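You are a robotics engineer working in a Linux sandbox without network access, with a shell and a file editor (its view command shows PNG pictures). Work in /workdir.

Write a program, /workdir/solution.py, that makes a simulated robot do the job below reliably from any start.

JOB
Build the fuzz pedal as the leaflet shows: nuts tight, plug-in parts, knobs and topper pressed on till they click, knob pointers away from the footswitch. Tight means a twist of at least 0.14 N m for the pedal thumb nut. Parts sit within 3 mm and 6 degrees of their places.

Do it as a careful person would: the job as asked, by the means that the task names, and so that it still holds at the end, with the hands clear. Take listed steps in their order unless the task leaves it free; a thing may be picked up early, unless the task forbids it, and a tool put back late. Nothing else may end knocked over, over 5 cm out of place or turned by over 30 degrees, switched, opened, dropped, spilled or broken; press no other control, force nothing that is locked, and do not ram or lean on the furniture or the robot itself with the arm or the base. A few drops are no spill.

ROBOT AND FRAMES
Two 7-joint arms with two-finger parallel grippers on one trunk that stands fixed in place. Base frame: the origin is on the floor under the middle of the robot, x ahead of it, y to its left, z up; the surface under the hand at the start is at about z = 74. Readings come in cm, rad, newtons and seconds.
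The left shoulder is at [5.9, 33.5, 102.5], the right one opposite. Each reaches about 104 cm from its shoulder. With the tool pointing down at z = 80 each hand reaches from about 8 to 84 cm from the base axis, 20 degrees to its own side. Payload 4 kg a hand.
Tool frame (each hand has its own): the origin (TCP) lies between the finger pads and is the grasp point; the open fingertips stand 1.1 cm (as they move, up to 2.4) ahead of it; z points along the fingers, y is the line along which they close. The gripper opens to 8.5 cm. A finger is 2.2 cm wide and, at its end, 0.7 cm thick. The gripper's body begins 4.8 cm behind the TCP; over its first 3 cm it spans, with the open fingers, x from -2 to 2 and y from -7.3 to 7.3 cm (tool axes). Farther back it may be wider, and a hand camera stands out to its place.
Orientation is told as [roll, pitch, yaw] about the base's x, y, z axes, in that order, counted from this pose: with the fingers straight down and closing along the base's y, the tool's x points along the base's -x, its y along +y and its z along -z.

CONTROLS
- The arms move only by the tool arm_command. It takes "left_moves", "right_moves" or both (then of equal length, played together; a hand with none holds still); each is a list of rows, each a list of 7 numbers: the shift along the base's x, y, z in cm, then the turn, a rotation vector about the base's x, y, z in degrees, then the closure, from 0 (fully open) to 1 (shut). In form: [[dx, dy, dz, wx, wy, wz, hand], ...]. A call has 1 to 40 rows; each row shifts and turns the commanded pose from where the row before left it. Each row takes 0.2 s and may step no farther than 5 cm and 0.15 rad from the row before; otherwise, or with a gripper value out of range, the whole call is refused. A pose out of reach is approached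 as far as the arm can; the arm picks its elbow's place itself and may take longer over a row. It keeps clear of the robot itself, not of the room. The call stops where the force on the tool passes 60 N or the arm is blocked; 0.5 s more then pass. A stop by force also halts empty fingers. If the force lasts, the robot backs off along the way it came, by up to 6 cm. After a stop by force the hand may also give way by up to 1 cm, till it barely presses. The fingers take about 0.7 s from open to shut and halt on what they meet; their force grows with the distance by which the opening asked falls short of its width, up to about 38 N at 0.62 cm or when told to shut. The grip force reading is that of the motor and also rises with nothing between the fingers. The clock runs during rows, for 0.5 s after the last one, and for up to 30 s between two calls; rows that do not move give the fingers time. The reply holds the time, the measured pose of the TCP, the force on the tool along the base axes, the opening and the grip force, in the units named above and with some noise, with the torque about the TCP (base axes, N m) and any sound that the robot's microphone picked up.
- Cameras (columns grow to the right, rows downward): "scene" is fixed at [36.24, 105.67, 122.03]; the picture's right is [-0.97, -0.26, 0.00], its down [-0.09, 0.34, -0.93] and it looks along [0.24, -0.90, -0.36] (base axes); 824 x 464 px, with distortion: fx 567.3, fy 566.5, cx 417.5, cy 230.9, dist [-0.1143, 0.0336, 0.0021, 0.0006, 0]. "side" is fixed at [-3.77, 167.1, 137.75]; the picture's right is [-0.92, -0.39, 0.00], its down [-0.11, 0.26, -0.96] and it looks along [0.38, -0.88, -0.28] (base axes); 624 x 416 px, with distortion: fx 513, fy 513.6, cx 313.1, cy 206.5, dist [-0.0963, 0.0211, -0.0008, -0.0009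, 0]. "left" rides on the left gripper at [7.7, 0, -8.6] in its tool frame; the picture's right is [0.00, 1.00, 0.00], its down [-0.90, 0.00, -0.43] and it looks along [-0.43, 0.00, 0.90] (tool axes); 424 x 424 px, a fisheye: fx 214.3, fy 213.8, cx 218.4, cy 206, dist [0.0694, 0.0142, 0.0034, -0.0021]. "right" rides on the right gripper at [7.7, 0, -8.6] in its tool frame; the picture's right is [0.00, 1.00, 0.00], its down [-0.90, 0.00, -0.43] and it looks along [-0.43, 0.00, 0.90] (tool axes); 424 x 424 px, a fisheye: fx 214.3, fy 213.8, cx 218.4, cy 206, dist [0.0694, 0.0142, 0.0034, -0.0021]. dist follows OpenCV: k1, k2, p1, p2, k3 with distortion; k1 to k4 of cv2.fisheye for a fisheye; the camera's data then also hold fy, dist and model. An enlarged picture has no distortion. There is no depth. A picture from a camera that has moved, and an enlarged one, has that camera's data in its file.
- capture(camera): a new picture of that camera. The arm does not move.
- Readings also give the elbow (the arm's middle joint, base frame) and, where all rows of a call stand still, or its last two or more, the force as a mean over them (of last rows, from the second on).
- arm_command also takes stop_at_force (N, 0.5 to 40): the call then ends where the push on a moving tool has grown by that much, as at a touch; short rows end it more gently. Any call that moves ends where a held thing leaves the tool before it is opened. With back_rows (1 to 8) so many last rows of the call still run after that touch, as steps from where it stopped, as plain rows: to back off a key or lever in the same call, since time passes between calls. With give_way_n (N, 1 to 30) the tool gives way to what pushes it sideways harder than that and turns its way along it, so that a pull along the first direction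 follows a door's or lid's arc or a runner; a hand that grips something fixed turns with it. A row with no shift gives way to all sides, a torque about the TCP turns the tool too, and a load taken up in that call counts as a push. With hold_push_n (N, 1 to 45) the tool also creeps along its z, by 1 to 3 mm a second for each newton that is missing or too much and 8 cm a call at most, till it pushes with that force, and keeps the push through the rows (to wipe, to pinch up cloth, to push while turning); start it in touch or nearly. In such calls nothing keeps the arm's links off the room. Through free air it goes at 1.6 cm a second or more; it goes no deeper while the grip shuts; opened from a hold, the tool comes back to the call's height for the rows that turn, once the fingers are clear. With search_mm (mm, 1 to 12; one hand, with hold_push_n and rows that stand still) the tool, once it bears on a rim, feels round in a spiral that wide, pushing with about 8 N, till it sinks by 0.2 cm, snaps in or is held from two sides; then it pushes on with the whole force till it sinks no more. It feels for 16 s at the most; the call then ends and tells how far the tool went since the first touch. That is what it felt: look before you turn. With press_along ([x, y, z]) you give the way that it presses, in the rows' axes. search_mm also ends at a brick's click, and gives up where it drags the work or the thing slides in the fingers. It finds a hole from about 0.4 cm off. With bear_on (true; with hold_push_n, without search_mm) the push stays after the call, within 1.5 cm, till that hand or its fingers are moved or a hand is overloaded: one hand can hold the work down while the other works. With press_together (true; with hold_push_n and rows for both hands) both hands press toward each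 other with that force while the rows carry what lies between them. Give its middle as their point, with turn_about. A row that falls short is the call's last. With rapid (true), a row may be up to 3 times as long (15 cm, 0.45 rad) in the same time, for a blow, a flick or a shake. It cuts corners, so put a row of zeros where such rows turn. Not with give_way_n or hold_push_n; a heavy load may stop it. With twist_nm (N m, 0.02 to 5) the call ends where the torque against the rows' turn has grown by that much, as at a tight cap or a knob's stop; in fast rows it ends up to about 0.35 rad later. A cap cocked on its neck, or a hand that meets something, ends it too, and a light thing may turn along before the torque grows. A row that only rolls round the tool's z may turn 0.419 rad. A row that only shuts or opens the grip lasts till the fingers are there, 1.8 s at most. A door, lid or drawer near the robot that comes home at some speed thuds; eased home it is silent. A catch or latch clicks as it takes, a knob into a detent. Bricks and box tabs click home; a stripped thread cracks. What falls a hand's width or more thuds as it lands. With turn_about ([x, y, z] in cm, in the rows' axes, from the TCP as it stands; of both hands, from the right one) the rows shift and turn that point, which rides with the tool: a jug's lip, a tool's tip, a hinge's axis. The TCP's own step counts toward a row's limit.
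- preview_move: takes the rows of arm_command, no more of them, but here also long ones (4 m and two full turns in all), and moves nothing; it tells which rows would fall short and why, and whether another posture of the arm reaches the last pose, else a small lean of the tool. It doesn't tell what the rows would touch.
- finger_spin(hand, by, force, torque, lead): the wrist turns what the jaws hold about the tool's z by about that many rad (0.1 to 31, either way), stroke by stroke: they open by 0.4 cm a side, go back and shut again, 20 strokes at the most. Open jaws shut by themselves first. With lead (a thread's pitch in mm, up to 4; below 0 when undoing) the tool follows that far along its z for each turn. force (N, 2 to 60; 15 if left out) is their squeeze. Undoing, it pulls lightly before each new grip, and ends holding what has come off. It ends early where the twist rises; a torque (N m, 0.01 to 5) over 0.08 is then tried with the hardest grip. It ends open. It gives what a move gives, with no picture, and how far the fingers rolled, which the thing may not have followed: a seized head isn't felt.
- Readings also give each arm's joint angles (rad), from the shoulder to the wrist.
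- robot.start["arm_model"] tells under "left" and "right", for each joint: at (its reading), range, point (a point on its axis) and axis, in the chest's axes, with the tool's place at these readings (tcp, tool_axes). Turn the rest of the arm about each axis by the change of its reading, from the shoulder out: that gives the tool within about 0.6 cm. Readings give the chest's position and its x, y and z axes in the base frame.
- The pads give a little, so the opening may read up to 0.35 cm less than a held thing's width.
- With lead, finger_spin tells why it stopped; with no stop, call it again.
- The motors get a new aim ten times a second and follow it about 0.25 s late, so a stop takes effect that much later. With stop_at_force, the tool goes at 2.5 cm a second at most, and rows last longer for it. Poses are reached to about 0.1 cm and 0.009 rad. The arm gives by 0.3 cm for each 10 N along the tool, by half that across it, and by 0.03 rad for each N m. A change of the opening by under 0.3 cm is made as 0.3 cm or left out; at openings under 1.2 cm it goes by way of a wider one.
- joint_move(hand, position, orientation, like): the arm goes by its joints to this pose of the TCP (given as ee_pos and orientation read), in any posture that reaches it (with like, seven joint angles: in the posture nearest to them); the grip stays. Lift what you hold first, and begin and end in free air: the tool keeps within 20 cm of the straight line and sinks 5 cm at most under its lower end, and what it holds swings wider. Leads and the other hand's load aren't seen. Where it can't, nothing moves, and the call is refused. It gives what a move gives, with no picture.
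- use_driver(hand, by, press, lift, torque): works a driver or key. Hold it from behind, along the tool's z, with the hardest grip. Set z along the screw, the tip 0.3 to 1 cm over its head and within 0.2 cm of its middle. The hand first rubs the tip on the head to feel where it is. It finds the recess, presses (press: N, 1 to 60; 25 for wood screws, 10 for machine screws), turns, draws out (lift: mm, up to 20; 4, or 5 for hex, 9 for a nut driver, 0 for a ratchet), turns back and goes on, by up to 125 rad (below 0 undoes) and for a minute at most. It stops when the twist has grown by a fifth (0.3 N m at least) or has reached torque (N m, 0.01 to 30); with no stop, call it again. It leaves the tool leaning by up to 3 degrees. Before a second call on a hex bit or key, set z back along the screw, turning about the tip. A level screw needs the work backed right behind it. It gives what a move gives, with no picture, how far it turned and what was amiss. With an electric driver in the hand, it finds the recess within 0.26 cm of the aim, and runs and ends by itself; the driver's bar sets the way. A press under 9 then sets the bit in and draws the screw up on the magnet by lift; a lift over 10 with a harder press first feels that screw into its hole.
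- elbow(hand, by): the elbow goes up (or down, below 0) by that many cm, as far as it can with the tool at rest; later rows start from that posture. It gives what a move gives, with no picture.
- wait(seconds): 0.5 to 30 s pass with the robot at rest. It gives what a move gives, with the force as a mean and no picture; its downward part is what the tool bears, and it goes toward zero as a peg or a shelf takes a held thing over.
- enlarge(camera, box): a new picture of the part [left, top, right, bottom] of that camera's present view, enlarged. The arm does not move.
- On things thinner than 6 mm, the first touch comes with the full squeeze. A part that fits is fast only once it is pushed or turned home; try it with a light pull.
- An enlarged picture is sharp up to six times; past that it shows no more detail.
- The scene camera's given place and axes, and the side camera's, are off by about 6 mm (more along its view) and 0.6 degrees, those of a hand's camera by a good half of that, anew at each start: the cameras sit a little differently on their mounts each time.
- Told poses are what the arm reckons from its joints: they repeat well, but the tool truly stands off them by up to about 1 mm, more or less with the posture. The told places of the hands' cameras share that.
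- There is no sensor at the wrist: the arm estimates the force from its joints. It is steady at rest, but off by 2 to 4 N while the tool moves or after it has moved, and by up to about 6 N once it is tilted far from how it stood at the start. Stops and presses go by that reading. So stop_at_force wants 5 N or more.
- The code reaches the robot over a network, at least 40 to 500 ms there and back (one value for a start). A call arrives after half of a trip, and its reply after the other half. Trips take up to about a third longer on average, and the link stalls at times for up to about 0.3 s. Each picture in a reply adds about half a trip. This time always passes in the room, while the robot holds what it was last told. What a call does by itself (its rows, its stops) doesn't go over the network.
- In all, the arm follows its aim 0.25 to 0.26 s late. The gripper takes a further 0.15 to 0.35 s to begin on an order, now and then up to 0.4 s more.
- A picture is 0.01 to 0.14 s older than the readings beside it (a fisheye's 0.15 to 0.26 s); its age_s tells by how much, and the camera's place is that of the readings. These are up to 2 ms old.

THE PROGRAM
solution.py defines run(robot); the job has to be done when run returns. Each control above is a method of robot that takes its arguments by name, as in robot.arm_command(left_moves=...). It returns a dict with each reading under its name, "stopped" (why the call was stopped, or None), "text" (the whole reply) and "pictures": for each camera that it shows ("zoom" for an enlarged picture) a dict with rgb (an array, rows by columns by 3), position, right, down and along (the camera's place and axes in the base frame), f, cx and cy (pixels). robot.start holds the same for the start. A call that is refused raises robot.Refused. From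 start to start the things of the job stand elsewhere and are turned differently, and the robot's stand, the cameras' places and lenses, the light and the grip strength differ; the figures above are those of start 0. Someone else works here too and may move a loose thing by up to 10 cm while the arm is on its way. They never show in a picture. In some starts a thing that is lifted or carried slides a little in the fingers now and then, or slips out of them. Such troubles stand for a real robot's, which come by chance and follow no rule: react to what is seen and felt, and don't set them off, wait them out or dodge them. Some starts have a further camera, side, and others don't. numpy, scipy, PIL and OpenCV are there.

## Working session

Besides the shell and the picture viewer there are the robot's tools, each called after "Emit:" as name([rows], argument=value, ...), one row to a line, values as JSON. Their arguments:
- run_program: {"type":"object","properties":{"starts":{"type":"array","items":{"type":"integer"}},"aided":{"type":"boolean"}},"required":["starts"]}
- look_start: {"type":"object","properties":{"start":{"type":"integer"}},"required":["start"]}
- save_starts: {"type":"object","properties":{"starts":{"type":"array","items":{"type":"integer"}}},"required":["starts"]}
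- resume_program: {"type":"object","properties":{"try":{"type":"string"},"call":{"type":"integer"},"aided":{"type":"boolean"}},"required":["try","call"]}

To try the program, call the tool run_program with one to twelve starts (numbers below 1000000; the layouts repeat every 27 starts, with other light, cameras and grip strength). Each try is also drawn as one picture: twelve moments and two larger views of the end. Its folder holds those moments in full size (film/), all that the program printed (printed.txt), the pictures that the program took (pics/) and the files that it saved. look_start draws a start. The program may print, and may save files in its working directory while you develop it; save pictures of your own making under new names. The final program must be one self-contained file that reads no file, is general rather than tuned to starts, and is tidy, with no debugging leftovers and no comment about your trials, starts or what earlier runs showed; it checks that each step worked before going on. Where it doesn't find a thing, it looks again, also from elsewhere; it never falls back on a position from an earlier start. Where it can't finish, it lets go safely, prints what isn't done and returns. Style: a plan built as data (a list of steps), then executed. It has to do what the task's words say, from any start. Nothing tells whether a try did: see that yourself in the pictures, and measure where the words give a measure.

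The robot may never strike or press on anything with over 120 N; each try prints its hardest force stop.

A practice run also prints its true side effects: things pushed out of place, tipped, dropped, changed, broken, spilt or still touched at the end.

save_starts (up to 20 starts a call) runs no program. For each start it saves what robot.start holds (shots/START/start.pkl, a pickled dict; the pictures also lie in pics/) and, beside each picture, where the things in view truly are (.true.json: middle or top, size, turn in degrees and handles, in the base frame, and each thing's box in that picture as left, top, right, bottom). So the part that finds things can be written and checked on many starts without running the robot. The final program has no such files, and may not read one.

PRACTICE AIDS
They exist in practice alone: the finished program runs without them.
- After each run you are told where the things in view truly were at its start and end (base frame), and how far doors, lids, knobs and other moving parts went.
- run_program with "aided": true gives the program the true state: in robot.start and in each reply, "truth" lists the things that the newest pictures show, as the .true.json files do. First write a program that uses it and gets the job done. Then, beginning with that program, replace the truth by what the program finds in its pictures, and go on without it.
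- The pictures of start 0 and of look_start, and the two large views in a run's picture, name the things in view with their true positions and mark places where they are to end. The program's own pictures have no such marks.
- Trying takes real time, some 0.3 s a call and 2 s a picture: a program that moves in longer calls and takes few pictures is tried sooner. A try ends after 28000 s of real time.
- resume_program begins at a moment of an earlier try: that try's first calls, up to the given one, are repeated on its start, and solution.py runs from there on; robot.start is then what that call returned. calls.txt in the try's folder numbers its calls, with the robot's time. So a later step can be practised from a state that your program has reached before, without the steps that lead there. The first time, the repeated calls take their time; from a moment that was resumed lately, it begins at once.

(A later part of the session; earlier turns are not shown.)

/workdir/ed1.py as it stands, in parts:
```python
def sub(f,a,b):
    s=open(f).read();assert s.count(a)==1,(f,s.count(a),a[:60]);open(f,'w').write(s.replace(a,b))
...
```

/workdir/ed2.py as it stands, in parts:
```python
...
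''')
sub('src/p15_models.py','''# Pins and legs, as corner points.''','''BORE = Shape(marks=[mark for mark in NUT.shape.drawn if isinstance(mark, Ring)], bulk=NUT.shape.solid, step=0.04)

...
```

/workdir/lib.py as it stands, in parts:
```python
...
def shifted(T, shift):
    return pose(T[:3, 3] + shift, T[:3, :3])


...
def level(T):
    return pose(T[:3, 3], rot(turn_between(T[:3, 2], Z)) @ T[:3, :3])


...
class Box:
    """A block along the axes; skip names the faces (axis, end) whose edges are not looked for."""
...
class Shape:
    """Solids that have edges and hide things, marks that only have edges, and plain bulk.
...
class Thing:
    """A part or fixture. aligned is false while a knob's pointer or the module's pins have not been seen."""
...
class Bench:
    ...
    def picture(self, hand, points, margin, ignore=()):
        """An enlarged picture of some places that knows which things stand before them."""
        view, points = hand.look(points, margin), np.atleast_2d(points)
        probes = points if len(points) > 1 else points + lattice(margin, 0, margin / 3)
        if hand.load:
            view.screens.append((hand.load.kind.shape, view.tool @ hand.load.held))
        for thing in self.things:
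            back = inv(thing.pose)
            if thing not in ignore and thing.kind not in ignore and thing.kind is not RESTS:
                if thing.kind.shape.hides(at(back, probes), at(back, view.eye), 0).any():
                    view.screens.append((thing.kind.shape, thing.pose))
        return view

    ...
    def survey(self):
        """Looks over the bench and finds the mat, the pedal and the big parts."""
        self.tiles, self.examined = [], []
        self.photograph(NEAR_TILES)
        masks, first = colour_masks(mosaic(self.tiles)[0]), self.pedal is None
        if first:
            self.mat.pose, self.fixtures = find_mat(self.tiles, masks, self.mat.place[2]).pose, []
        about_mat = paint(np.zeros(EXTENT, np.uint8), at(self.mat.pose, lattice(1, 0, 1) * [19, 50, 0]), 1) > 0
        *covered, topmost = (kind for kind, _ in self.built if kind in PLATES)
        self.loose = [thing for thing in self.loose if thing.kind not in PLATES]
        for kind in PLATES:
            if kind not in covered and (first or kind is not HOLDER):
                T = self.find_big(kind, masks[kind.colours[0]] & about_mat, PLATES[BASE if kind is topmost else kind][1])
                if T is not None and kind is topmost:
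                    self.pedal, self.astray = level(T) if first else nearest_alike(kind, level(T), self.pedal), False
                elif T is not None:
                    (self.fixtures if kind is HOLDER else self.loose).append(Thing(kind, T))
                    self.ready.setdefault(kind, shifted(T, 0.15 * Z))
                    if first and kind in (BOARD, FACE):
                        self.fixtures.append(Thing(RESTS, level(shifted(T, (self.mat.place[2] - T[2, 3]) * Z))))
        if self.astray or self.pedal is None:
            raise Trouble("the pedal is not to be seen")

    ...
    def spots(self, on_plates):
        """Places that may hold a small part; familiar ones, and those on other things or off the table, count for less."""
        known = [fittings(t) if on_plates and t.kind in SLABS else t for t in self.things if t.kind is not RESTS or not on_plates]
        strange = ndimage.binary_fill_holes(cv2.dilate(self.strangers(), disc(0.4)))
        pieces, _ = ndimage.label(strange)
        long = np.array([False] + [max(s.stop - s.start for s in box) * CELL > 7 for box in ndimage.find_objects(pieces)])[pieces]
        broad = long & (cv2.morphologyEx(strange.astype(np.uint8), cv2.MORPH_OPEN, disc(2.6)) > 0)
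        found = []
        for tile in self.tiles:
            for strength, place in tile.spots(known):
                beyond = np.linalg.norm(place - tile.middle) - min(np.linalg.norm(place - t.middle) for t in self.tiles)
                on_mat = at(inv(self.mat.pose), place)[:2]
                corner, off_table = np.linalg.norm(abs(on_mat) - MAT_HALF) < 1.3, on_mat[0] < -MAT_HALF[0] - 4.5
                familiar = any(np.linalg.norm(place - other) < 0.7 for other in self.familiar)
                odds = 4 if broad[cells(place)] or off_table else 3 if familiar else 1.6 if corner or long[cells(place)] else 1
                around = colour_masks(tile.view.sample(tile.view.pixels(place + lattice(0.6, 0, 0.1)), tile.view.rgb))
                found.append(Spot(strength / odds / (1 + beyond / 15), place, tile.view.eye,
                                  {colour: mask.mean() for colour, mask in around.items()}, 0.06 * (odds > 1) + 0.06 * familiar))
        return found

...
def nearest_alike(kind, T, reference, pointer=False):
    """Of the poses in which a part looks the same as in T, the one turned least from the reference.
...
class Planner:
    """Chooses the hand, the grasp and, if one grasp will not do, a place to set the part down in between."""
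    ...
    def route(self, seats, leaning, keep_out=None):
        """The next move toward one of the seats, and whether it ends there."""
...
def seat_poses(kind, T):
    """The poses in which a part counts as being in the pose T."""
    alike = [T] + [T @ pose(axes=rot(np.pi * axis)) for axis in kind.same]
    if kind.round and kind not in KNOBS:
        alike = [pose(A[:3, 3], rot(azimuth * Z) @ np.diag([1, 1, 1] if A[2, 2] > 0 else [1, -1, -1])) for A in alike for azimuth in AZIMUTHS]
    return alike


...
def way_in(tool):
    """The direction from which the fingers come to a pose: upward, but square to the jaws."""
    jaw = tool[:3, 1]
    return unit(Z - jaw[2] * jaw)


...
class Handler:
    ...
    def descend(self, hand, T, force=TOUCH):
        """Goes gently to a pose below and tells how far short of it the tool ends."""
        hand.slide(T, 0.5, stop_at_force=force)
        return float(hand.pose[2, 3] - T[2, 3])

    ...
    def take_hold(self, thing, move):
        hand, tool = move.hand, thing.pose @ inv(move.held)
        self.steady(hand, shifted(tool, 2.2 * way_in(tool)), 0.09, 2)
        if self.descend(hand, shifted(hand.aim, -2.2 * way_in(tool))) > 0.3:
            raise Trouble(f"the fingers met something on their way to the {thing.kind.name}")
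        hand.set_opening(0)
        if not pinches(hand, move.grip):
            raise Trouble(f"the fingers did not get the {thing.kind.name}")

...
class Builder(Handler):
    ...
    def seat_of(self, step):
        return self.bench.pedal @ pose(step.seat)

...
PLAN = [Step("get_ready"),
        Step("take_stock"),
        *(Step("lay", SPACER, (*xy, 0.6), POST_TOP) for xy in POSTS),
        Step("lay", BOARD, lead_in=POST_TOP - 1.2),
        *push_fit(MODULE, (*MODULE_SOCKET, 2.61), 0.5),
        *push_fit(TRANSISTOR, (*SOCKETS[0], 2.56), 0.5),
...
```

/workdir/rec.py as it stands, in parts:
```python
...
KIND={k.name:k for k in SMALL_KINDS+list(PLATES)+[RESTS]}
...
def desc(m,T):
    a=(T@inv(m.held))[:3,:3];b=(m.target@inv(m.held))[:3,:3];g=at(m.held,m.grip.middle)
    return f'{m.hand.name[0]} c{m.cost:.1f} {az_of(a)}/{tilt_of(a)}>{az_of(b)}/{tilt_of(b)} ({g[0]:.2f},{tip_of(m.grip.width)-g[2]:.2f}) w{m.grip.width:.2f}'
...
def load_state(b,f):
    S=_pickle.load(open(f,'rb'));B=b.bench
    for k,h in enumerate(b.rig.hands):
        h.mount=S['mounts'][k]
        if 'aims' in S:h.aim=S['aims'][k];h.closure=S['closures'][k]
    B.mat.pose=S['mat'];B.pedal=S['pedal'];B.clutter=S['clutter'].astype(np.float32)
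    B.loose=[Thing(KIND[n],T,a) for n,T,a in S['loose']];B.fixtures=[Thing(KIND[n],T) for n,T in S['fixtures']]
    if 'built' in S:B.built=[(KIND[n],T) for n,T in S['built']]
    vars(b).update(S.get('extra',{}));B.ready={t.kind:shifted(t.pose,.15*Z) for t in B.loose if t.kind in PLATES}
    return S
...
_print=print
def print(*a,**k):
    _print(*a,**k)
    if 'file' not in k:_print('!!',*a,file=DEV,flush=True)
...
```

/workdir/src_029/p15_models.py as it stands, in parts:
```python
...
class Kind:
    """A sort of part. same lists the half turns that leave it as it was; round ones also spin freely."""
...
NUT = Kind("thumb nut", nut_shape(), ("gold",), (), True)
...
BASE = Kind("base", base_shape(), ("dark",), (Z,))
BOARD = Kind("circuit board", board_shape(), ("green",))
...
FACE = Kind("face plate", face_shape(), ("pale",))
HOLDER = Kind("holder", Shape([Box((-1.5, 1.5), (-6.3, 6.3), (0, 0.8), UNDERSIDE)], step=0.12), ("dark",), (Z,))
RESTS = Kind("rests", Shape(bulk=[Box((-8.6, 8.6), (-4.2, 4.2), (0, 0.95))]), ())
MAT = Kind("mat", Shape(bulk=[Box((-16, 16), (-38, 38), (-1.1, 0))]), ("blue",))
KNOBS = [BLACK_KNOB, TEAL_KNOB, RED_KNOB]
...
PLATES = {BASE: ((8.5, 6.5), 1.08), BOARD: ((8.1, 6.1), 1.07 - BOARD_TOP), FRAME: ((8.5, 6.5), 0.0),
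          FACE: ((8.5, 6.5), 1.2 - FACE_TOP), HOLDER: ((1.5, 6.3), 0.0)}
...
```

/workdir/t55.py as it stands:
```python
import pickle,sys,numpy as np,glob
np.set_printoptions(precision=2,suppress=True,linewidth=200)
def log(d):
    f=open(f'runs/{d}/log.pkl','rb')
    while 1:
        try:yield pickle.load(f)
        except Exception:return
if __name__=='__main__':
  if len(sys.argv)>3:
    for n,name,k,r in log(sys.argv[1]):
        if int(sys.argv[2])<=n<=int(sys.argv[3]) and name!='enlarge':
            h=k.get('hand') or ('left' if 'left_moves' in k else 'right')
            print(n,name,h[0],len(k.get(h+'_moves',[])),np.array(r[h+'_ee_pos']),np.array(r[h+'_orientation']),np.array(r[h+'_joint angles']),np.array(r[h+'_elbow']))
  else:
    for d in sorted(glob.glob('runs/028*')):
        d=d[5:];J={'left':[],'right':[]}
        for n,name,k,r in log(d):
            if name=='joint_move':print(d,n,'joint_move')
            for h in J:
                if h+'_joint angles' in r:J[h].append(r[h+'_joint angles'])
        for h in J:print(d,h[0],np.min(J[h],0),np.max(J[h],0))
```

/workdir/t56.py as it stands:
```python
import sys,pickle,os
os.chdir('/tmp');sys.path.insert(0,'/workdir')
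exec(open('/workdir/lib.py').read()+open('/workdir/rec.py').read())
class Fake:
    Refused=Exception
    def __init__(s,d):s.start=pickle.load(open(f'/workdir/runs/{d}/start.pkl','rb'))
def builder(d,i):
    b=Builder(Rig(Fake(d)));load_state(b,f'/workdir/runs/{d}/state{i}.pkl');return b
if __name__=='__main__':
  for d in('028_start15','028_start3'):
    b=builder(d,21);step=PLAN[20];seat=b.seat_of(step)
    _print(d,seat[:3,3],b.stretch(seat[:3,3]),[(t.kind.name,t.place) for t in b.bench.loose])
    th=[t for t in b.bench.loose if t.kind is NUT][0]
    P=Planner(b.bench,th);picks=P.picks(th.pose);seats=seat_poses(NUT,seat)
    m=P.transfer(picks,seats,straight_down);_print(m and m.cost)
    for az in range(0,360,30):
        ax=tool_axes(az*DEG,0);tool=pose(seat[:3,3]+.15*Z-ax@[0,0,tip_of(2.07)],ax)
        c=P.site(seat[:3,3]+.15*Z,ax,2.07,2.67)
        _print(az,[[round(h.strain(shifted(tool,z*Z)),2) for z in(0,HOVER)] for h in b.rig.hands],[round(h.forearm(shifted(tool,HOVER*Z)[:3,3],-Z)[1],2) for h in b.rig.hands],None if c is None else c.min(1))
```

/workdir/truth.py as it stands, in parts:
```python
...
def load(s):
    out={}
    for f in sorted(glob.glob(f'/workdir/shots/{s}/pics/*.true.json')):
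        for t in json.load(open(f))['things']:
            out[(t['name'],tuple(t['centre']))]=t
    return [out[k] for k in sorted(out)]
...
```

```bash
cd /workdir; cat > chk.py <<'EOF'
"""python3 chk.py runprefix: last truth of each part against its seat"""
import sys,glob,numpy as np
from t55 import log
SEATS={'transistor':[(.6,4.2),(.6,-4.2)],'module':[(.6,0)],'battery':[(-2.6,0)],'knob':[(3.6,3.4),(3.6,0),(3.6,-3.4)],'topper':[(-5.8,0)],'nut':[(a,b) for a in(7,-7) for b in(5,-5)],'spacer':[(a,b) for a in(7,-7) for b in(5,-5)],'frame':[(0,0)],'plate':[(0,0)],'board':[(0,0)]}
for d in sorted(glob.glob(f'runs/{sys.argv[1]}*')):
    d=d[5:];last={}
    for n,name,k,r in log(d):
        T=r.get('truth') or [];b=[t for t in T if 'base' in t['name']]
        if not b:continue
        b=b[0];a=np.radians(b['yaw']+90);R=np.array([[np.cos(a),np.sin(a),0],[-np.sin(a),np.cos(a),0],[0,0,1]])
        for t in T:
            key=t['name'].split()[-1];p=R@(np.array(t['centre'])-b['centre'])
            for i,s in enumerate(SEATS.get(key,[])):
                if np.hypot(*(p[:2]-s))<1 and p[2]<4.5:last[key,i]=(np.hypot(*(p[:2]-s)),t['centre'][2],t['tilt'],(t['yaw']-b['yaw']+90)%180-90,n)
    out=[]
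    for key,S in SEATS.items():
        v=[last.get((key,i)) for i in range(len(S))]
        out.append(key[:4]+' '+','.join('-' if e is None else f"{e[0]:.1f}/{e[1]-70:.1f}^{e[2]}"+(f"y{e[3]:.0f}" if key in('knob','module','battery') else '') for e in v) if key not in('spacer','nut','frame','plate','board') else key[:4]+' %d/%.1f^%d'%(sum(e is not None for e in v),max([e[0] for e in v if e]+[0]),max([e[2]%180 if key!='spacer' else min(e[2],180-e[2]) for e in v if e]+[0])))
    print(d[9:],' '.join(out))
EOF
python3 chk.py 029; for s in 110 112 114 115 116 117 118 119 120 121 133 129; do echo "$s: $(grep 'pointer inspect' runs/029_start$s/dev.txt | awk '{printf "%s ",$4}') set_right $(grep -c 'set_right<straighten' runs/029_start$s/dev.txt)"; done
```

```text
110 tran 0.1/8.6^0,0.1/8.6^0 modu 0.1/8.6^0y0 batt 0.2/8.5^0y0 knob -,-,- topp - nut 4/0.1^0 spac 4/0.1^0 fram 1/0.2^0 plat 1/0.0^0 boar 1/0.1^0
112 tran 0.1/8.6^1,0.0/8.6^0 modu 0.0/8.6^0y0 batt 0.1/8.5^0y0 knob 0.0/11.6^0y0,0.0/11.6^0y0,- topp - nut 4/0.1^0 spac 4/0.1^0 fram 1/0.0^0 plat 1/0.1^0 boar 1/0.0^0
114 tran 0.1/8.6^0,0.0/8.6^0 modu 0.1/8.6^0y0 batt 0.1/8.4^0y0 knob 0.1/11.6^0y0,-,- topp - nut 4/0.2^0 spac 4/0.1^0 fram 1/0.1^0 plat 1/0.1^1 boar 1/0.0^0
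115 tran 0.0/8.5^0,0.0/8.6^0 modu 0.0/8.6^0y0 batt 0.1/8.4^0y0 knob 0.0/11.6^0y0,0.0/11.6^0y0,- topp - nut 4/0.1^0 spac 4/0.1^0 fram 1/0.0^0 plat 1/0.0^0 boar 1/0.0^0
116 tran 0.1/8.5^0,0.1/8.6^0 modu 0.1/8.6^0y0 batt 0.2/8.4^0y0 knob -,-,- topp - nut 4/0.0^0 spac 4/0.1^0 fram 1/0.1^0 plat 1/0.0^0 boar 1/0.1^0
117 tran 0.1/8.6^2,0.0/8.6^1 modu 0.0/8.6^1y0 batt 0.1/8.4^0y0 knob 0.0/11.6^0y0,0.0/11.6^0y1,- topp - nut 4/0.0^0 spac 4/0.1^0 fram 1/0.1^0 plat 1/0.1^0 boar 1/0.0^0
118 tran 0.1/8.5^0,0.1/8.6^1 modu 0.1/8.6^0y0 batt 0.2/8.4^0y0 knob 0.1/11.6^0y0,0.1/11.6^0y0,- topp - nut 4/0.0^0 spac 4/0.1^0 fram 1/0.1^0 plat 1/0.0^0 boar 1/0.1^0
119 tran 0.1/8.6^0,0.1/8.6^0 modu 0.0/8.6^0y0 batt 0.1/8.4^0y0 knob -,-,- topp - nut 4/0.0^0 spac 4/0.1^0 fram 1/0.0^0 plat 1/0.1^0 boar 1/0.1^0
120 tran 0.1/8.6^0,0.1/8.6^1 modu 0.0/8.6^0y0 batt 0.1/8.4^0y0 knob 0.0/11.6^0y1,0.0/11.6^0y0,- topp - nut 3/0.1^0 spac 4/0.1^0 fram 1/0.1^0 plat 1/0.0^0 boar 1/0.0^0
121 tran 0.1/8.6^0,0.1/8.6^0 modu 0.1/8.6^0y0 batt 0.2/8.4^0y0 knob 0.1/11.6^0y0,-,- topp - nut 4/0.2^0 spac 4/0.1^0 fram 1/0.2^0 plat 1/0.1^0 boar 1/0.1^0
129 tran 0.1/8.6^0,0.1/8.6^0 modu 0.0/8.6^0y0 batt 0.1/8.4^0y0 knob -,-,- topp - nut 4/0.1^0 spac 4/0.1^0 fram 1/0.1^0 plat 1/0.1^0 boar 1/0.1^0
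133 tran 0.1/8.6^0,0.0/8.6^0 modu 0.1/8.6^0y0 batt 0.2/8.4^0y0 knob 0.1/11.6^0y0,-,- topp - nut 4/0.1^0 spac 4/0.2^0 fram 1/0.1^0 plat 1/0.0^0 boar 1/0.0^0
110: 0.0 -1.6 -0.0  set_right 0
112: -0.2 -0.4 0.3  set_right 2
114: 0.2 -0.3 -2.8 -0.5  set_right 2
115: 0.2 0.2 11.8 3.9 0.0  set_right 4
116: 0.1 0.1 -0.2  set_right 0
117: -3.7 -0.1 0.9 -0.0  set_right 2
118: -0.2 0.2 -0.2  set_right 0
119: 0.3 -0.0 0.1  set_right 0
120: 1.4 0.6 0.6  set_right 2
121: 0.2 0.4 -2.3  set_right 0
133: 0.1 0.2 0.1  set_right 0
129: 0.1 0.1 2.1  set_right 0
```

```bash
cd /workdir; for s in 118 121 133; do echo "--- $s"; grep -B16 -A22 '^!! Trying' runs/029_start$s/dev.txt | grep -v "look_at_load" | cut -c1-200; done
```

```text
--- 118
  532 t1477 cross_to<travel r [ 70.23 -13.35  86.47] F [ 0.9  2.1 -0.3] w 2.09 T[70.1,-13.4,84.5]^1 
  534 fit sight_pedal S:face plate 0.84 n230 d [ 0.016 -0.011  0.021] r [-0.  -0.  -0.1] at [65.096 -7.668 76.265]
  535 t1480 sight_seat<line_up r [ 65.76 -15.13  86.36] F [ 3.2  2.5 -1.1] w 2.09 T[65.6,-15.2,84.3]^1 
  536 fit sight_seat T:thumb nut 0.52 n220 d [0.086 0.06  0.13 ] r [-0.  0. -0.] at [ 72.172 -12.618  76.4  ]
  538 t1483 line_up<screw r [ 72.41 -12.49  86.36] F [1.7 3.5 0.5] w 2.09 T[72.3,-12.5,84.3]^1 
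  539 t1484 descend<line_up r [ 72.41 -12.49  85.32] F [ 0.8  2.2 -0.2] w 2.09 T[72.3,-12.5,83.3]^1 
  540 t1486 steady<line_up r [ 72.43 -12.46  84.45] F [ 2.8  1.8 -0.1] w 2.09 T[72.3,-12.5,82.4]^1 
  541 t1488 steady<line_up r [ 72.31 -12.63  84.61] F [ 2.3  2.5 -1. ] w 2.09 T[72.2,-12.7,82.6]^1 
  542 t1490 steady<line_up r [ 72.29 -12.55  84.61] F [ 0.5  1.3 -0.8] w 2.09 T[72.2,-12.6,82.6]^1 
  543 t1491 descend<sink r [ 72.25 -12.58  83.74] F [-0.4  0.1 -1.6] w 1.97 T[72.0,-12.7,81.7]^0 stopped in row 4 (right hand): FORCE
  544 t1513 spin<screw r [ 72.23 -12.49  83.77] F [1.1 1.5 0.5] w 0.0  fingers rolled: 2.967 strokes: 2 stopped: the grip shut on nothing
  545 t1515 set_opening<let_go r [ 72.22 -12.49  83.75] F [ 0.7  1.  -0.9] w 1.27  
  546 t1516 let_go<screw r [ 72.19 -12.49  86.21] F [ 0.9  2.1 -1.5] w 1.27  
!! Trying to screw the thumb nut: the nut did not come tight on the face plate.
  547 t1519 cross_to<travel r [62.38 -8.86 92.31] F [0.2 1.7 0.7] w 1.27  
  549 t1521 cross_to<travel r [ 66.21 -21.18  92.22] F [1.4 2.8 0.6] w 1.27  
  551 t1524 cross_to<travel r [ 72.87 -12.34  92.25] F [-0.5  0.5  0.8] w 1.27  
  548 rec [ 72.1 -12.7]  0.0s
  553 t1527 cross_to<travel r [ 45.6  -45.42 100.48] F [2.1 1.6 0.4] w 1.27  
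  554 t1529 cross_to<travel l [51.57 41.23 96.53] F [-0.5 -1.5  0.7] w 1.51  
  556 t1532 cross_to<travel l [72.54 41.48 96.5 ] F [-1.9 -0.1 -1. ] w 1.51  
  558 t1536 cross_to<travel l [72.58 22.04 96.54] F [-1.2 -1.   0. ] w 1.51  
  560 t1539 cross_to<travel l [51.64 22.38 96.56] F [-0.8 -0.7  0.6] w 1.51  
  562 t1543 cross_to<travel l [52.37  3.06 96.49] F [-0.7 -0.3 -0.6] w 1.51  
  564 t1546 cross_to<travel l [73.18  2.34 96.82] F [-1.4 -0.9  0.4] w 1.51  
  566 t1551 cross_to<travel l [ 45.81  45.56 100.54] F [-1.5 -1.7  1.8] w 1.51  
  567 t1553 cross_to<travel r [ 51.96 -41.07  97.2 ] F [ 0.3  1.3 -0.7] w 1.27  
  569 t1556 cross_to<travel r [ 72.87 -41.27  97.26] F [-0.6  0.5  0.8] w 1.27  
  571 t1560 cross_to<travel r [ 72.85 -21.79  97.25] F [-0.1  1.7  1.3] w 1.27  
  573 t1563 cross_to<travel r [ 51.91 -22.12  97.25] F [ 1.1  0.6 -0.9] w 1.27  
  575 t1569 cross_to<travel r [69.58 -6.18 86.19] F [ 1.4  2.7 -0.1] w 1.27  
  577 t1572 cross_to<travel r [ 73.56 -18.61  86.2 ] F [-0.3  1.  -0.5] w 1.27  
  579 t1576 cross_to<travel r [80.09 -9.66 86.25] F [ 0.8  1.2 -0.9] w 1.27  
  576 rec [ 79.4 -10. ] thumb nut 0.92 t0; 1.4s
STOCK call 580 lacking []
STATE S580 call 580 real 4123 cpu 192
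--- 121
  556 t1715 spin<screw r [ 70.32 -17.75  83.29] F [-2.7 -1.   1.9] w 3.16  fingers rolled: 5.271 strokes: 4 stopped: the twist at the wrist rose to the torque asked for
  557 t1716 set_opening<let_go r [ 70.32 -17.75  83.29] F [-2.6 -1.   1.9] w 3.84  
  558 t1718 let_go<screw r [ 70.32 -17.76  85.75] F [-1.7 -1.5 -0.6] w 3.84  
  559 t1719 look_at_seat<screw r [ 70.3  -17.78  88.25] F [-2.3 -1.6  1.9] w 3.84  
  560 fit look_at_seat thumb nut 0.75 n128 d [-0.041  0.045  0.005] r [-0. -0. -0.] at [ 70.307 -17.672  81.087]
   T pedal base [63.1, -12.6, 78.3] -89.0 0
   T pedal thumb nut [56.1, -7.7, 81.1] 156.0 0
   T pedal thumb nut [70.2, -17.5, 81.1] 17.0 0
   T pedal thumb nut [56.2, -17.7, 81.1] -23.0 0
STATE 20 call 560 real 4503 cpu 203
== step 20 screw the thumb nut
PICK thumb nut [54.642  0.146 75.696] t0 r c0.9 135/0>135/0 (0.00,0.45) w2.07 -> [70.273 -7.717 81.083] t0
  561 t1730 cross_to<travel r [54.6   0.2  81.83] F [-2.2 -0.3  1.2] w 3.05  
  562 fit confirm thumb nut 0.81 n128 d [ 0.183 -0.094  0.   ] r [ 0. -0. -0.] at [54.825  0.052 75.696]
  563 t1732 steady<take_hold r [54.83  0.1  80.01] F [ 0.2 -1.8 -1.3] w 3.05  
  564 t1734 descend<take_hold r [54.84  0.11 78.41] F [-0.5 -1.2  0.1] w 3.05  stopped in row 5 (right hand): FORCE
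!! Trying to screw the thumb nut: the fingers met something on their way to the thumb nut.
  565 t1740 cross_to<travel r [ 45.64 -45.47 100.47] F [-2.6 -2.6  2. ] w 3.05  
  566 t1744 cross_to<travel l [51.5  10.06 86.36] F [-0.8  1.4  2. ] w 1.6  
  568 t1747 cross_to<travel l [44.28 -0.45 86.33] F [-0.6  1.9  2.4] w 1.6  
  570 t1750 cross_to<travel l [55.25 -0.23 86.36] F [-0.3  0.1  1.3] w 1.6  
  567 rec [54.6  0.1] thumb nut 0.98 t0; 1.8s
PICK thumb nut [54.629  0.117 75.696] t0 r c0.9 135/0>24/0 (0.00,0.45) w2.07 -> [70.273 -7.717 81.083] t0
  572 t1760 cross_to<travel l [ 46.31  45.51 100.37] F [0.1 1.3 1.9] w 1.6  
  573 t1766 cross_to<travel r [54.66  0.08 81.83] F [-3.9 -2.  -0.6] w 3.05  
  574 fit confirm thumb nut 0.81 n128 d [ 0.17  -0.093  0.   ] r [ 0. -0.  0.] at [54.8    0.024 75.696]
  575 t1769 steady<take_hold r [54.84  0.   80.01] F [-1.5 -2.6  1.2] w 3.05  
  576 t1770 descend<take_hold r [54.79  0.02 77.78] F [-2.  -1.4  2.1] w 3.05  
  577 t1772 set_opening<take_hold r [54.79  0.02 77.82] F [-2.  -1.4  2.3] w 2.07 T[54.6,0.2,75.7]^0 
  578 t1773 pick_up<_rpick r [54.78 -0.05 80.26] F [-4.  -2.1  0.8] w 2.07 T[54.6,0.1,78.2]^0 
  579 t1778 cross_to<travel r [68.21 -8.68 86.6 ] F [-2.2 -2.  -0.2] w 2.07 T[68.1,-8.5,84.5]^0 
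  581 fit sight_pedal S:face plate 0.89 n194 d [0.02  0.049 0.004] r [0.  0.  0.1] at [ 63.331 -12.721  76.287]
  582 t1781 sight_seat<line_up r [ 63.85 -10.62  86.62] F [-2.3 -0.4  0.8] w 2.07 T[63.8,-10.4,84.5]^0 
  583 fit sight_seat T:thumb nut 0.55 n220 d [-0.018 -0.036 -0.   ] r [ 0. -0.  0.] at [70.265 -7.691 76.287]
  585 t1784 line_up<screw r [70.3  -7.75 86.57] F [-2.2  1.   2.8] w 2.07 T[70.2,-7.5,84.5]^0 
  586 t1785 descend<line_up r [70.29 -7.78 85.44] F [-2.9  0.   0.5] w 2.07 T[70.2,-7.5,83.3]^0 
--- 133
  196 t529 let_go<lay r [ 79.65 -17.29  82.09] F [0.5 2.  0.3] w 2.03  
  197 t531 look_at_seat<lay r [ 79.62 -17.29  84.6 ] F [-1.7  1.   0.7] w 2.03  
  198 fit look_at_seat spacer 0.92 n68 d [ 0.04  -0.014  0.011] r [-0. -0.  0.] at [ 79.554 -17.449  76.867]
   T pedal base [72.5, -12.5, 78.3] -90.0 0
   T board spacer [79.5, -17.5, 76.8] 16.0 0
   T board spacer [79.5, -7.5, 76.8] 10.0 0
STATE 4 call 198 real 1580 cpu 120
== step 4 lay the spacer
PICK spacer [61.694 27.702 75.698] t0 l c1.3 -90/15>-58/15 (-0.15,0.30) w1.40 -> [65.509 -7.443 77.356] t0
  199 t539 cross_to<travel r [ 45.85 -45.56 100.53] F [0.1 1.9 1.9] w 2.03  
  200 t544 cross_to<travel l [61.46 27.96 81.94] F [0.7 2.9 0.9] w 2.39  
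  201 fit confirm spacer 0.94 n102 d [-0.001 -0.     0.   ] r [-0. -0. -0.] at [61.692 27.701 75.698]
  202 t547 steady<take_hold l [61.51 27.96 80.09] F [1.8 2.9 0.7] w 2.39  
  203 t550 steady<take_hold l [61.61 28.11 80.01] F [1.6 2.8 0.6] w 2.39  
  204 t552 descend<take_hold l [61.62 28.09 77.81] F [1.5 2.2 1.1] w 2.39  
  205 t553 set_opening<take_hold l [61.62 28.08 77.83] F [1.5 2.2 1. ] w 0.0  
!! Trying to lay the spacer: the fingers did not get the spacer.
  206 t555 set_opening<let_go l [61.62 28.09 77.83] F [1.6 2.2 1. ] w 1.27  
  207 t557 let_go<free_hands l [61.66 28.12 80.34] F [-0.6  3.6  0.6] w 1.27  
  208 t562 cross_to<travel l [54.28 35.18 85.96] F [0.6 2.4 1.5] w 1.27  
  210 t566 cross_to<travel l [53.1  22.57 85.94] F [0.1 1.6 0. ] w 1.27  
  212 t570 cross_to<travel l [62.54 27.98 85.9 ] F [0.2 2.4 1. ] w 1.27  
  209 rec [61.7 27.7]  0.0s
  214 t573 cross_to<travel l [51.85 41.56 96.94] F [-0.1  1.6  0.9] w 1.27  
  216 t578 cross_to<travel l [72.86 41.73 96.92] F [1.3 0.9 0.9] w 1.27  
  218 t582 cross_to<travel l [73.05 22.19 96.93] F [-0.1  1.5 -0.1] w 1.27  
  220 t586 cross_to<travel l [52.18 22.46 96.89] F [0.8 2.1 0.2] w 1.27  
  222 t590 cross_to<travel l [53.    2.94 96.9 ] F [-1.1  2.8  0.4] w 1.27  
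  224 t594 cross_to<travel l [73.61  2.38 96.91] F [0.7 2.6 0.6] w 1.27  
  226 t599 cross_to<travel l [ 45.8   45.45 100.54] F [1.2 0.5 1.2] w 1.27  
  227 t601 cross_to<travel r [ 52.04 -41.2   97.39] F [-0.6  0.5  1.2] w 2.03  
  229 t606 cross_to<travel r [ 72.93 -41.51  97.42] F [-0.8  1.7 -0.5] w 2.03  
  231 t610 cross_to<travel r [ 73.02 -22.01  97.42] F [-1.1  1.3  1.9] w 2.03  
  233 t614 cross_to<travel r [ 52.08 -22.39  97.41] F [-0.1  0.6 -0.1] w 2.03  
  235 t624 cross_to<travel r [ 45.87 -45.44 100.47] F [-0.6  1.4  0. ] w 2.03  
  236 t627 cross_to<travel l [53.16 30.76 85.95] F [-1.   3.2  1.7] w 1.27  
  238 t631 cross_to<travel l [50.83 18.31 85.98] F [0.  3.1 0.7] w 1.27  
  240 t635 cross_to<travel l [60.79 22.74 85.98] F [-0.1  2.2  1. ] w 1.27  
  237 rec [59.8 22.6] spacer 0.89 t0; 0.9s
```

```bash
cd /workdir; grep -H '^!! Trying' runs/02[3-9]*/dev.txt | grep -i "left the\|did not come up\|between the fingers\|turned in" | sed -e 's/runs.//; s/.dev.txt:!! Trying to//; s/; the commanded.*//' | cut -c1-170; echo; grep -H '^!! Trying' runs/02[3-9]*/dev.txt | grep "board\|frame\|face plate:" | sed -e 's/runs.//; s/.dev.txt:!! Trying to//; s/; the commanded.*//' | cut -c1-170 | uniq -c
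```

```text
023_start1 screw the thumb nut: the thumb nut did not come up: stopped in row 3 (right hand): the held thing left the tool
023_start3 lay the spacer: the left hand was stopped on its way: stopped in row 11 (left hand): the held thing left the tool
023_start3 lay the spacer: the left hand was stopped on its way: stopped in row 15 (left hand): the held thing left the tool
024_start10 lay the spacer: the left hand was stopped on its way: stopped in row 9 (left hand): the held thing left the tool
025_start15 lay the spacer: the right hand was stopped on its way: stopped in row 11 (right hand): the held thing left the tool
025_start15 lay the wall frame: the wall frame did not come up: stopped in row 3 (right hand): the held thing left the tool
025_start15 lay the wall frame: the wall frame did not come up: stopped in row 3 (right hand): the held thing left the tool
025_start15 press the topper: the right hand was stopped on its way: stopped in row 1 (right hand): the held thing left the tool
025_start20 lay the spacer: the right hand was stopped on its way: stopped in row 13 (right hand): the held thing left the tool
025_start20 lay the spacer: the right hand was stopped on its way: stopped in row 33 (right hand): the held thing left the tool
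025_start20 screw the thumb nut: the left hand was stopped on its way: stopped in row 17 (left hand): the held thing left the tool
025_start22 lay the spacer: the spacer did not come up: stopped in row 3 (left hand): the held thing left the tool
025_start22 lay the spacer: the left hand was stopped on its way: stopped in row 13 (left hand): the held thing left the tool
027_start26 press the transistor: the left hand was stopped on its way: stopped in row 13 (left hand): the held thing left the tool
028_start1 lay the spacer: the right hand was stopped on its way: stopped in row 5 (right hand): the held thing left the tool
028_start15 screw the thumb nut: the thumb nut did not come up: stopped in row 3 (right hand): the held thing left the tool
028_start24 lay the spacer: the right hand was stopped on its way: stopped in row 11 (right hand): the held thing left the tool
028_start26 press the module: the right hand was stopped on its way: stopped in row 6 (right hand): the held thing left the tool
028_start3 press the transistor: the left hand was stopped on its way: stopped in row 9 (left hand): the held thing left the tool
028_start3 screw the thumb nut: the left hand was stopped on its way: stopped in row 4 (left hand): the held thing left the tool
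028_start3 screw the thumb nut: the left hand was stopped on its way: stopped in row 16 (left hand): the held thing left the tool
028_start3 screw the thumb nut: the left hand was stopped on its way: stopped in row 17 (left hand): the held thing left the tool
029_start110 press the red knob: the left hand was stopped on its way: stopped in row 7 (left hand): the held thing left the tool
029_start112 screw the thumb nut: the left hand was stopped on its way: stopped in row 17 (left hand): the held thing left the tool
029_start112 press the teal knob: the left hand was stopped on its way: stopped in row 8 (left hand): the held thing left the tool
029_start115 lay the spacer: the spacer did not come up: stopped in row 3 (right hand): the held thing left the tool

      2 023_start4 lay the wall frame: the pedal is not to be seen.
      2 025_start15 lay the wall frame: the wall frame did not come up: stopped in row 3 (right hand): the held thing left the tool
      1 029_start110 lay the wall frame: the wall frame is no longer where it was.
```

```bash
cd /workdir; cat src/p24_survey.py
```

```text
# ---------------------------------------------------------------------------- the bench seen from above

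CELL = 0.1
CORNER, EXTENT = np.array([35.0, -75.0]), (800, 1500)
MAT_HALF, MAT_MARGIN, MAT_THICKNESS = (16, 38), 0.4, 1.1


def cells(points):
    """The row and column of the bench's maps under each point."""
    index = np.round((np.asarray(points)[..., :2] - CORNER) / CELL).astype(int)
    return index[..., 0].clip(0, EXTENT[0] - 1), index[..., 1].clip(0, EXTENT[1] - 1)


def paint(chart, points, value):
    """Fills the hull of the points on a map of the bench."""
    corners = np.round((points[:, 1::-1] - CORNER[::-1]) / CELL * 16).astype(np.int32)
    return cv2.fillConvexPoly(chart, cv2.convexHull(corners), value, cv2.LINE_8, 4)


def disc(radius):
    return cv2.getStructuringElement(cv2.MORPH_ELLIPSE, (2 * round(radius / CELL) + 1,) * 2)


class Tile:
    """One survey picture laid flat on the bench, with the places in it that stand out."""

    def __init__(self, view, middle, level):
        self.view, self.middle, self.level = view, np.array([*middle, level]), level
        rows, columns = cells([self.middle - 18, self.middle + 18])
        self.window = np.s_[rows[0]:rows[1], columns[0]:columns[1]]
        self.points = np.dstack([*(np.mgrid[self.window] * CELL + CORNER[:, None, None]),
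                                 np.full(np.mgrid[self.window][0].shape, level)])
        uv = view.pixels(self.points)
        self.seen = view.shows(self.points.reshape(-1, 3), 1).reshape(uv.shape[:2])
        self.rgb = cv2.GaussianBlur(view.sample(uv, view.rgb), (0, 0), 1)
        self.image = view.sample(uv)

    @cached_property
    def contrast(self):
        """How far each place differs from the strips of bench both along and across it, from 0 to 1."""
        small = cv2.resize(self.image, None, fx=1 / 3, fy=1 / 3, interpolation=cv2.INTER_AREA)
        backs = [cv2.resize(ndimage.median_filter(small, size), self.image.shape[1::-1]) for size in ((35, 1, 1), (1, 35, 1))]
        return np.minimum(np.min([np.linalg.norm(self.image - back, axis=2) for back in backs], 0) / 35, 1)

    def spots(self, things):
        """Small patches that stand out and have sharp edges all round, leaving out known things."""
        free = (self.seen & ~self.cover(things, 0.3)).astype(np.float32)
        gx, gy = (cv2.Sobel(self.image, cv2.CV_32F, *order, scale=1 / 8) for order in ((1, 0), (0, 1)))
        weight = free / ((gx ** 2 + gy ** 2).sum(2) + 8 ** 2)
        xx, xy, yy = (cv2.GaussianBlur((a * b).sum(2) * weight, (0, 0), 0.6 / CELL) for a, b in ((gx, gx), (gx, gy), (gy, gy)))
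        all_round = (xx + yy) / 2 - np.hypot((xx - yy) / 2, xy)
        strength = np.sqrt(cv2.GaussianBlur(self.contrast * free, (0, 0), 0.45 / CELL)) * np.minimum(all_round / 0.16, 1)
        peaks = (strength >= cv2.dilate(strength, disc(0.9))) & (strength > 0.12)
        return [(float(strength[tuple(index)]), self.points[tuple(index)]) for index in np.argwhere(peaks)]

    def cover(self, things, margin):
        """Where the things hide the bench in this picture."""
        chart, eye = np.zeros(EXTENT, np.uint8), self.view.eye
        for thing in things:
            for corners in thing.kind.shape.corners:
                rays = at(thing.pose, corners) - eye
                paint(chart, eye + rays * (self.level - eye[2]) / rays[:, 2:], 1)
        return cv2.dilate(chart[self.window], disc(margin)) > 0


def mosaic(tiles):
    """A map of the bench in colour, each place from the tile nearest to it, and which tile that is."""
    rgb, source, nearest = np.zeros((*EXTENT, 3), np.uint8), np.full(EXTENT, -1, np.int8), np.full(EXTENT, 99, np.float32)
    for number, tile in enumerate(tiles):
        distance = np.linalg.norm(tile.points - tile.middle, axis=2)
        better = tile.seen & (distance <= nearest[tile.window])
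        rgb[tile.window][better], nearest[tile.window][better] = tile.rgb[better], distance[better]
        source[tile.window][better] = number
    return rgb, source


def best_patch(mask, half, yaws, hollow=False):
    """The place and turn at which a rectangle best covers a mask and no more, and how well."""
    coarse = 4
    mask = cv2.resize(mask.astype(np.float32), None, fx=1 / coarse, fy=1 / coarse, interpolation=cv2.INTER_AREA)
    steps = np.arange(-int(np.hypot(*half) / CELL / coarse) - 5, int(np.hypot(*half) / CELL / coarse) + 6) * CELL * coarse
    grid, best = np.stack(np.meshgrid(steps, steps, indexing="ij"), -1), (-1, None)
    for yaw in yaws:
        outside = (abs(grid @ rot(yaw * Z)[:2, :2]) - half).max(-1)
        inner, outer = (abs(outside + 0.2) < 0.8, abs(outside - 2) < 0.7) if hollow else (outside < 0, abs(outside - 0.8) < 0.6)
        score = cv2.filter2D(mask, -1, (inner / inner.sum() - outer / outer.sum()).astype(np.float32),
                             borderType=cv2.BORDER_CONSTANT)
        if score.max() > best[0]:
            place = CORNER + (np.add(np.unravel_index(score.argmax(), score.shape), 0.375)) * coarse * CELL
            best = (float(score.max()), pose([*place, 0], rot(yaw * Z)))
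    return best


def find_plate(views, kind, T):
    """Fits one of the big parts, which lies level somewhere near T, perhaps the other way round."""
    views = [v for v in views if len(v.outline(kind.shape, T)[0]) > 20]
    fits = [Fit(T, 0.0, 0)]
    for flip in [] if not views else [0] if kind.same else [0, np.pi]:
        poses = [pose(T[:3, 3], rot((flip + yaw) * Z) @ T[:3, :3]) for yaw in np.linspace(-6, 6, 11) * DEG]
        start = scan(views, kind.shape, poses, lattice(1.2, 0, 0.1), 0.22)[0][1]
        slack = (1, 1, 0.3, 0.01, 0.01, 0.2)
        fits.append(fit(views, kind.shape, fit(views, kind.shape, start, 0.4, slack).pose, 0.12, slack))
    return max(fits, key=lambda result: result.score)


def find_tipped_plate(views, kind, T, middle):
    """Fits one of the big parts, turned much as in T, that may lie tipped and at any height near middle."""
    yaws = np.add.outer([0] if kind.same else [0, 180], [-8, -4, 0, 4, 8]).ravel() * DEG
    turns = [rot(lean * DEG) @ rot(yaw * Z) @ T[:3, :3] for lean in lattice(27, 0, 9) for yaw in yaws]
    found = scan(views, kind.shape, [pose(middle - R @ (SLABS.get(kind, 2) * Z), R) for R in turns], lattice(2.8, 3.5, 0.35), 0.45)
    slack = (2, 2, 2, 0.5, 0.5, 0.5)
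    fits = [refit(views, kind.shape, fit(views, kind.shape, start, 0.9, slack).pose, (0.25, 0.5), slack) for _, start in found[:8]]
    return max(fits, key=lambda result: result.score)


def find_mat(tiles, masks, level):
    half = np.subtract(MAT_HALF, MAT_MARGIN)
    _, T = best_patch(masks["blue"], half, np.arange(-20, 21, 2) * DEG)
    corners = [(*(half * s), 0) for s in ((1, 1), (1, -1), (-1, -1), (-1, 1))]
    border = Shape(marks=[Stroke(a, b) for a, b in zip(corners, np.roll(corners, 1, 0))], step=0.5)
    T, views = shifted(T, level * Z), [tile.view for tile in tiles]
    start = scan(views, border, [turned(T, a * DEG * Z, T[:3, 3]) for a in np.arange(-1.5, 1.6, 0.25)], lattice(1.2, 0, 0.1), 0.15)
    return fit(views, border, start[0][1], 0.2, (1, 1, 0.05, 0.001, 0.001, 0.1))
```

```bash
cd /workdir; python3 - <<'EOF'
from ed1 import *
sub(B,"level(T) if first else nearest_alike(kind, level(T), self.pedal), False","level(T) if first else nearest_alike(BASE, level(T), self.pedal), False")
sub('src/p15_models.py','''RESTS = Kind("rests", Shape(bulk=[Box((-8.6, 8.6), (-4.2, 4.2), (0, 0.95))]), ())
''','''RESTS = {kind: Kind("rests", Shape(bulk=[Box((-x, x), (s * (y - 0.55), s * (y + 0.55)), (0, 0.95)) for s in (-1, 1)]), ())
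         for kind, x, y in ((BOARD, 6.15, 3.4), (FACE, 7.15, 3.55))}
''')
sub(B,"thing.kind not in ignore and thing.kind is not RESTS:","thing.kind not in ignore:")
sub(B,'''if first and kind in (BOARD, FACE):
                        self.fixtures.append(Thing(RESTS, level''','''if first and kind in RESTS:
                        self.fixtures.append(Thing(RESTS[kind], level''')
sub(B,"for t in self.things if t.kind is not RESTS or not on_plates]","for t in self.things]")
EOF
grep -n RESTS src/*.py rec.py dv.py; python3 truth.py 2>&1 | head -5; cat truth.py
```

```text
src/p15_models.py:154:RESTS = {kind: Kind("rests", Shape(bulk=[Box((-x, x), (s * (y - 0.55), s * (y + 0.55)), (0, 0.95)) for s in (-1, 1)]), ())
src/p40_bench.py:144:                    if first and kind in RESTS:
src/p40_bench.py:145:                        self.fixtures.append(Thing(RESTS[kind], level(shifted(T, (self.mat.place[2] - T[2, 3]) * Z))))
rec.py:46:KIND={k.name:k for k in SMALL_KINDS+list(PLATES)+[RESTS]}
dv.py:55:KIND={k.name:k for k in SMALL_KINDS+list(PLATES)+[RESTS]}
import json,glob,sys
def load(s):
    out={}
    for f in sorted(glob.glob(f'/workdir/shots/{s}/pics/*.true.json')):
        for t in json.load(open(f))['things']:
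            out[(t['name'],tuple(t['centre']))]=t
    return [out[k] for k in sorted(out)]
if __name__=='__main__':
    for s in sys.argv[1:]:
        print('== start',s)
        for t in load(s):
            print('  ',{k:v for k,v in t.items() if k!='box'}.values())
```

```bash
cd /workdir; python3 - <<'EOF'
from ed1 import *
sub('src/p15_models.py','Kind("rests", Shape(','Kind(f"{kind.name}\'s rests", Shape(')
sub(B,"for t in self.things]","for t in self.things\n                 if not on_plates or t.kind not in RESTS.values()]")
for f in('rec.py','dv.py'):sub(f,"list(PLATES)+[RESTS]}","list(PLATES)+list(RESTS.values())}\ndef FIX(S):\n    old=iter(RESTS.values());return [Thing(next(old) if n=='rests' else KIND[n],T) for n,T in S['fixtures']]")
for f in('rec.py','sv.py'):sub(f,"[Thing(KIND[n],T) for n,T in S['fixtures']]","FIX(S)")
sub(D,'''        if self.descend(hand, shifted(hand.aim, -2.2 * way_in(tool))) > 0.3:
''','''        tool = shifted(hand.aim, -2.2 * way_in(tool))
        if all(self.descend(hand, tool) > 0.3 for _ in range(2)):
''')
EOF
python3 build.py; cat > t58.py <<'EOF'
from t56 import *
from t56 import _print
import time
b=builder('029_start120','S698');step=PLAN[20];seat=b.seat_of(step)
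th=[t for t in b.bench.loose if t.kind is NUT][0]
_print(th.place,[t.kind.name for t in b.bench.fixtures])
for it in range(3):
    t=time.time()
    m,final=Planner(b.bench,th).route(seat_poses(NUT,seat),straight_down)
    _print('  ',m and desc(m,th.pose),m and m.target[:3,3],final,'%.1fs'%(time.time()-t))
    if final or not m:break
    th.pose=shifted(m.target,-.15*Z)
EOF
python3 t58.py; python3 - <<'EOF'
import sys;sys.path.insert(0,'/workdir')
import truth,os
for s in range(27):
    if os.path.isdir(f'/workdir/shots/{s}'):
        T={t['name']:t for t in truth.load(s)}
        b=T.get('pedal base')
        print(s,*[(n.split()[-1],[round(a-c,1) for a,c in zip(T[n]['centre'][:2],(0,b['centre'][1]))],T[n]['yaw']) for n in('pedal base','fuzz circuit board','pedal face plate','pedal wall frame') if n in T])
EOF
```

```text
[66.2    6.917 75.689] ["circuit board's rests", "face plate's rests", 'holder']
   l c4.1 -75/0>-28/0 (0.90,0.60) w2.07 [68.667  2.32  81.042] True 2.4s
0 ('base', [72.5, 0.0], -90.0) ('board', [74.0, 17.0], -90.0) ('plate', [74.0, 33.0], -90.0) ('frame', [73.5, -17.5], -90.0)
1 ('base', [72.5, 0.0], -90.0) ('board', [74.0, 17.0], -90.0) ('plate', [74.0, 33.0], -90.0) ('frame', [73.5, -17.5], -90.0)
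2 ('base', [72.5, 0.0], -90.0) ('board', [74.0, 17.0], -90.0) ('plate', [74.0, 33.0], -90.0) ('frame', [74.4, -24.8], 91.0)
3 ('base', [72.5, 0.0], -90.0) ('board', [74.0, 17.0], -90.0) ('plate', [74.0, 33.0], -90.0) ('frame', [73.5, -17.5], -90.0)
4 ('base', [72.5, 0.0], -90.0) ('board', [74.0, 17.0], -90.0) ('plate', [74.0, 33.0], -90.0) ('frame', [73.5, -17.5], -90.0)
5 ('base', [72.5, 0.0], -90.0) ('board', [74.0, 17.0], -90.0) ('plate', [74.0, 33.0], -90.0) ('frame', [73.5, -17.5], -90.0)
6 ('base', [72.5, 0.0], -90.0) ('board', [74.0, 17.0], -90.0) ('plate', [74.0, 33.0], -90.0) ('frame', [73.5, -17.5], -90.0)
7 ('base', [72.5, 0.0], -90.0) ('board', [74.0, 17.0], -90.0) ('plate', [74.0, 33.0], -90.0) ('frame', [73.5, -17.5], -90.0)
8 ('base', [72.5, 0.0], -90.0) ('board', [74.0, 17.0], -90.0) ('plate', [74.0, 33.0], -90.0) ('frame', [73.5, -17.5], -90.0)
9 ('base', [72.5, 0.0], -90.0) ('board', [74.0, 17.0], -90.0) ('plate', [74.0, 33.0], -90.0) ('frame', [73.5, -17.5], -90.0)
10 ('base', [72.5, 0.0], -90.0) ('board', [74.0, 17.0], -90.0) ('plate', [74.0, 33.0], -90.0) ('frame', [76.3, -18.7], 100.0)
11 ('base', [72.5, 0.0], -90.0) ('board', [74.0, 17.0], -90.0) ('plate', [74.0, 33.0], -90.0) ('frame', [73.5, -17.5], -90.0)
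12 ('base', [72.5, 0.0], -90.0) ('board', [74.0, 17.0], -90.0) ('plate', [74.0, 33.0], -90.0) ('frame', [73.5, -17.5], -90.0)
13 ('base', [72.5, 0.0], -90.0) ('board', [74.0, 17.0], -90.0) ('plate', [74.0, 33.0], -90.0) ('frame', [73.5, -17.5], -90.0)
14 ('base', [72.5, 0.0], -90.0) ('board', [74.0, 17.0], -90.0) ('plate', [74.0, 33.0], -90.0) ('frame', [73.5, -17.5], -90.0)
15 ('base', [72.5, 0.0], -90.0) ('board', [74.0, 17.0], -90.0) ('plate', [74.0, 33.0], -90.0) ('frame', [73.5, -17.5], -90.0)
16 ('base', [72.5, 0.0], -90.0) ('board', [74.0, 17.0], -90.0) ('plate', [74.0, 33.0], -90.0) ('frame', [73.5, -17.5], -90.0)
17 ('base', [72.5, 0.0], -90.0) ('board', [74.0, 17.0], -90.0) ('plate', [74.0, 33.0], -90.0) ('frame', [73.5, -17.5], -90.0)
18 ('base', [72.5, 0.0], -90.0) ('board', [74.0, 17.0], -90.0) ('plate', [74.0, 33.0], -90.0) ('frame', [73.5, -17.5], -90.0)
19 ('base', [69.4, 0.0], -90.0) ('board', [74.0, 16.8], -90.0) ('plate', [74.0, 32.8], -90.0) ('frame', [73.5, -17.7], -90.0)
20 ('base', [69.2, 0.0], 96.0) ('board', [74.0, 18.5], -90.0) ('plate', [74.0, 34.5], -90.0) ('frame', [73.5, -16.0], -90.0)
21 ('base', [72.5, 0.0], -90.0) ('board', [74.0, 17.0], -90.0) ('plate', [74.0, 33.0], -90.0) ('frame', [73.5, -17.5], -90.0)
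22 ('base', [72.5, 0.0], -90.0) ('board', [74.0, 17.0], -90.0) ('plate', [74.0, 33.0], -90.0) ('frame', [73.5, -17.5], -90.0)
23 ('base', [72.5, 0.0], -90.0) ('board', [74.0, 17.0], -90.0) ('plate', [74.0, 33.0], -90.0) ('frame', [73.5, -17.5], -90.0)
24 ('base', [72.5, 0.0], -90.0) ('board', [74.0, 17.0], -90.0) ('plate', [74.0, 33.0], -90.0) ('frame', [73.5, -17.5], -90.0)
25 ('base', [72.5, 0.0], -90.0) ('board', [74.0, 17.0], -90.0) ('plate', [74.0, 33.0], -90.0) ('frame', [73.5, -17.5], -90.0)
26 ('base', [72.5, 0.0], -90.0) ('board', [74.0, 17.0], -90.0) ('plate', [74.0, 33.0], -90.0) ('frame', [73.5, -17.5], -90.0)
```

Emit:
look_start(start=20)

```text
t: 0.0
left_ee_pos: [52.77, 13.06, 100.89]
left_orientation: [0.0, 0.0, 0.0]
left_force: [0.0, 0.0, 0.0]
left_torque: [0.0, 0.0, 0.0]
left_opening: 8.52
left_gripper_force: 0.3
left_joint angles: [0.099, 0.56, -0.529, 1.295, 0.278, 1.358, 2.524]
left_elbow: [28.1, 31.41, 138.29]
right_ee_pos: [47.7, -26.13, 100.48]
right_orientation: [0.0, -0.002, 0.0]
right_force: [0.0, 0.0, 0.0]
right_torque: [0.0, 0.0, 0.0]
right_opening: 8.52
right_gripper_force: 0.0
right_joint angles: [-0.595, 0.607, -1.251, 1.597, 0.586, 1.368, 2.417]
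right_elbow: [24.89, -47.0, 137.41]
chest position: [-0.01, 0.01, 102.48]
chest axes: [[1.0, -0.0002, 0.0], [0.0002, 1.0, 0.0], [0.0, 0.0, 1.0]]
head pan, tilt: [-0.126, 0.878]
pictures: runs/030_start20/pics/000_scene.png, runs/030_start20/pics/000_right.png, runs/030_start20/pics/000_left.png, runs/030_start20/pics/000_side.png
```

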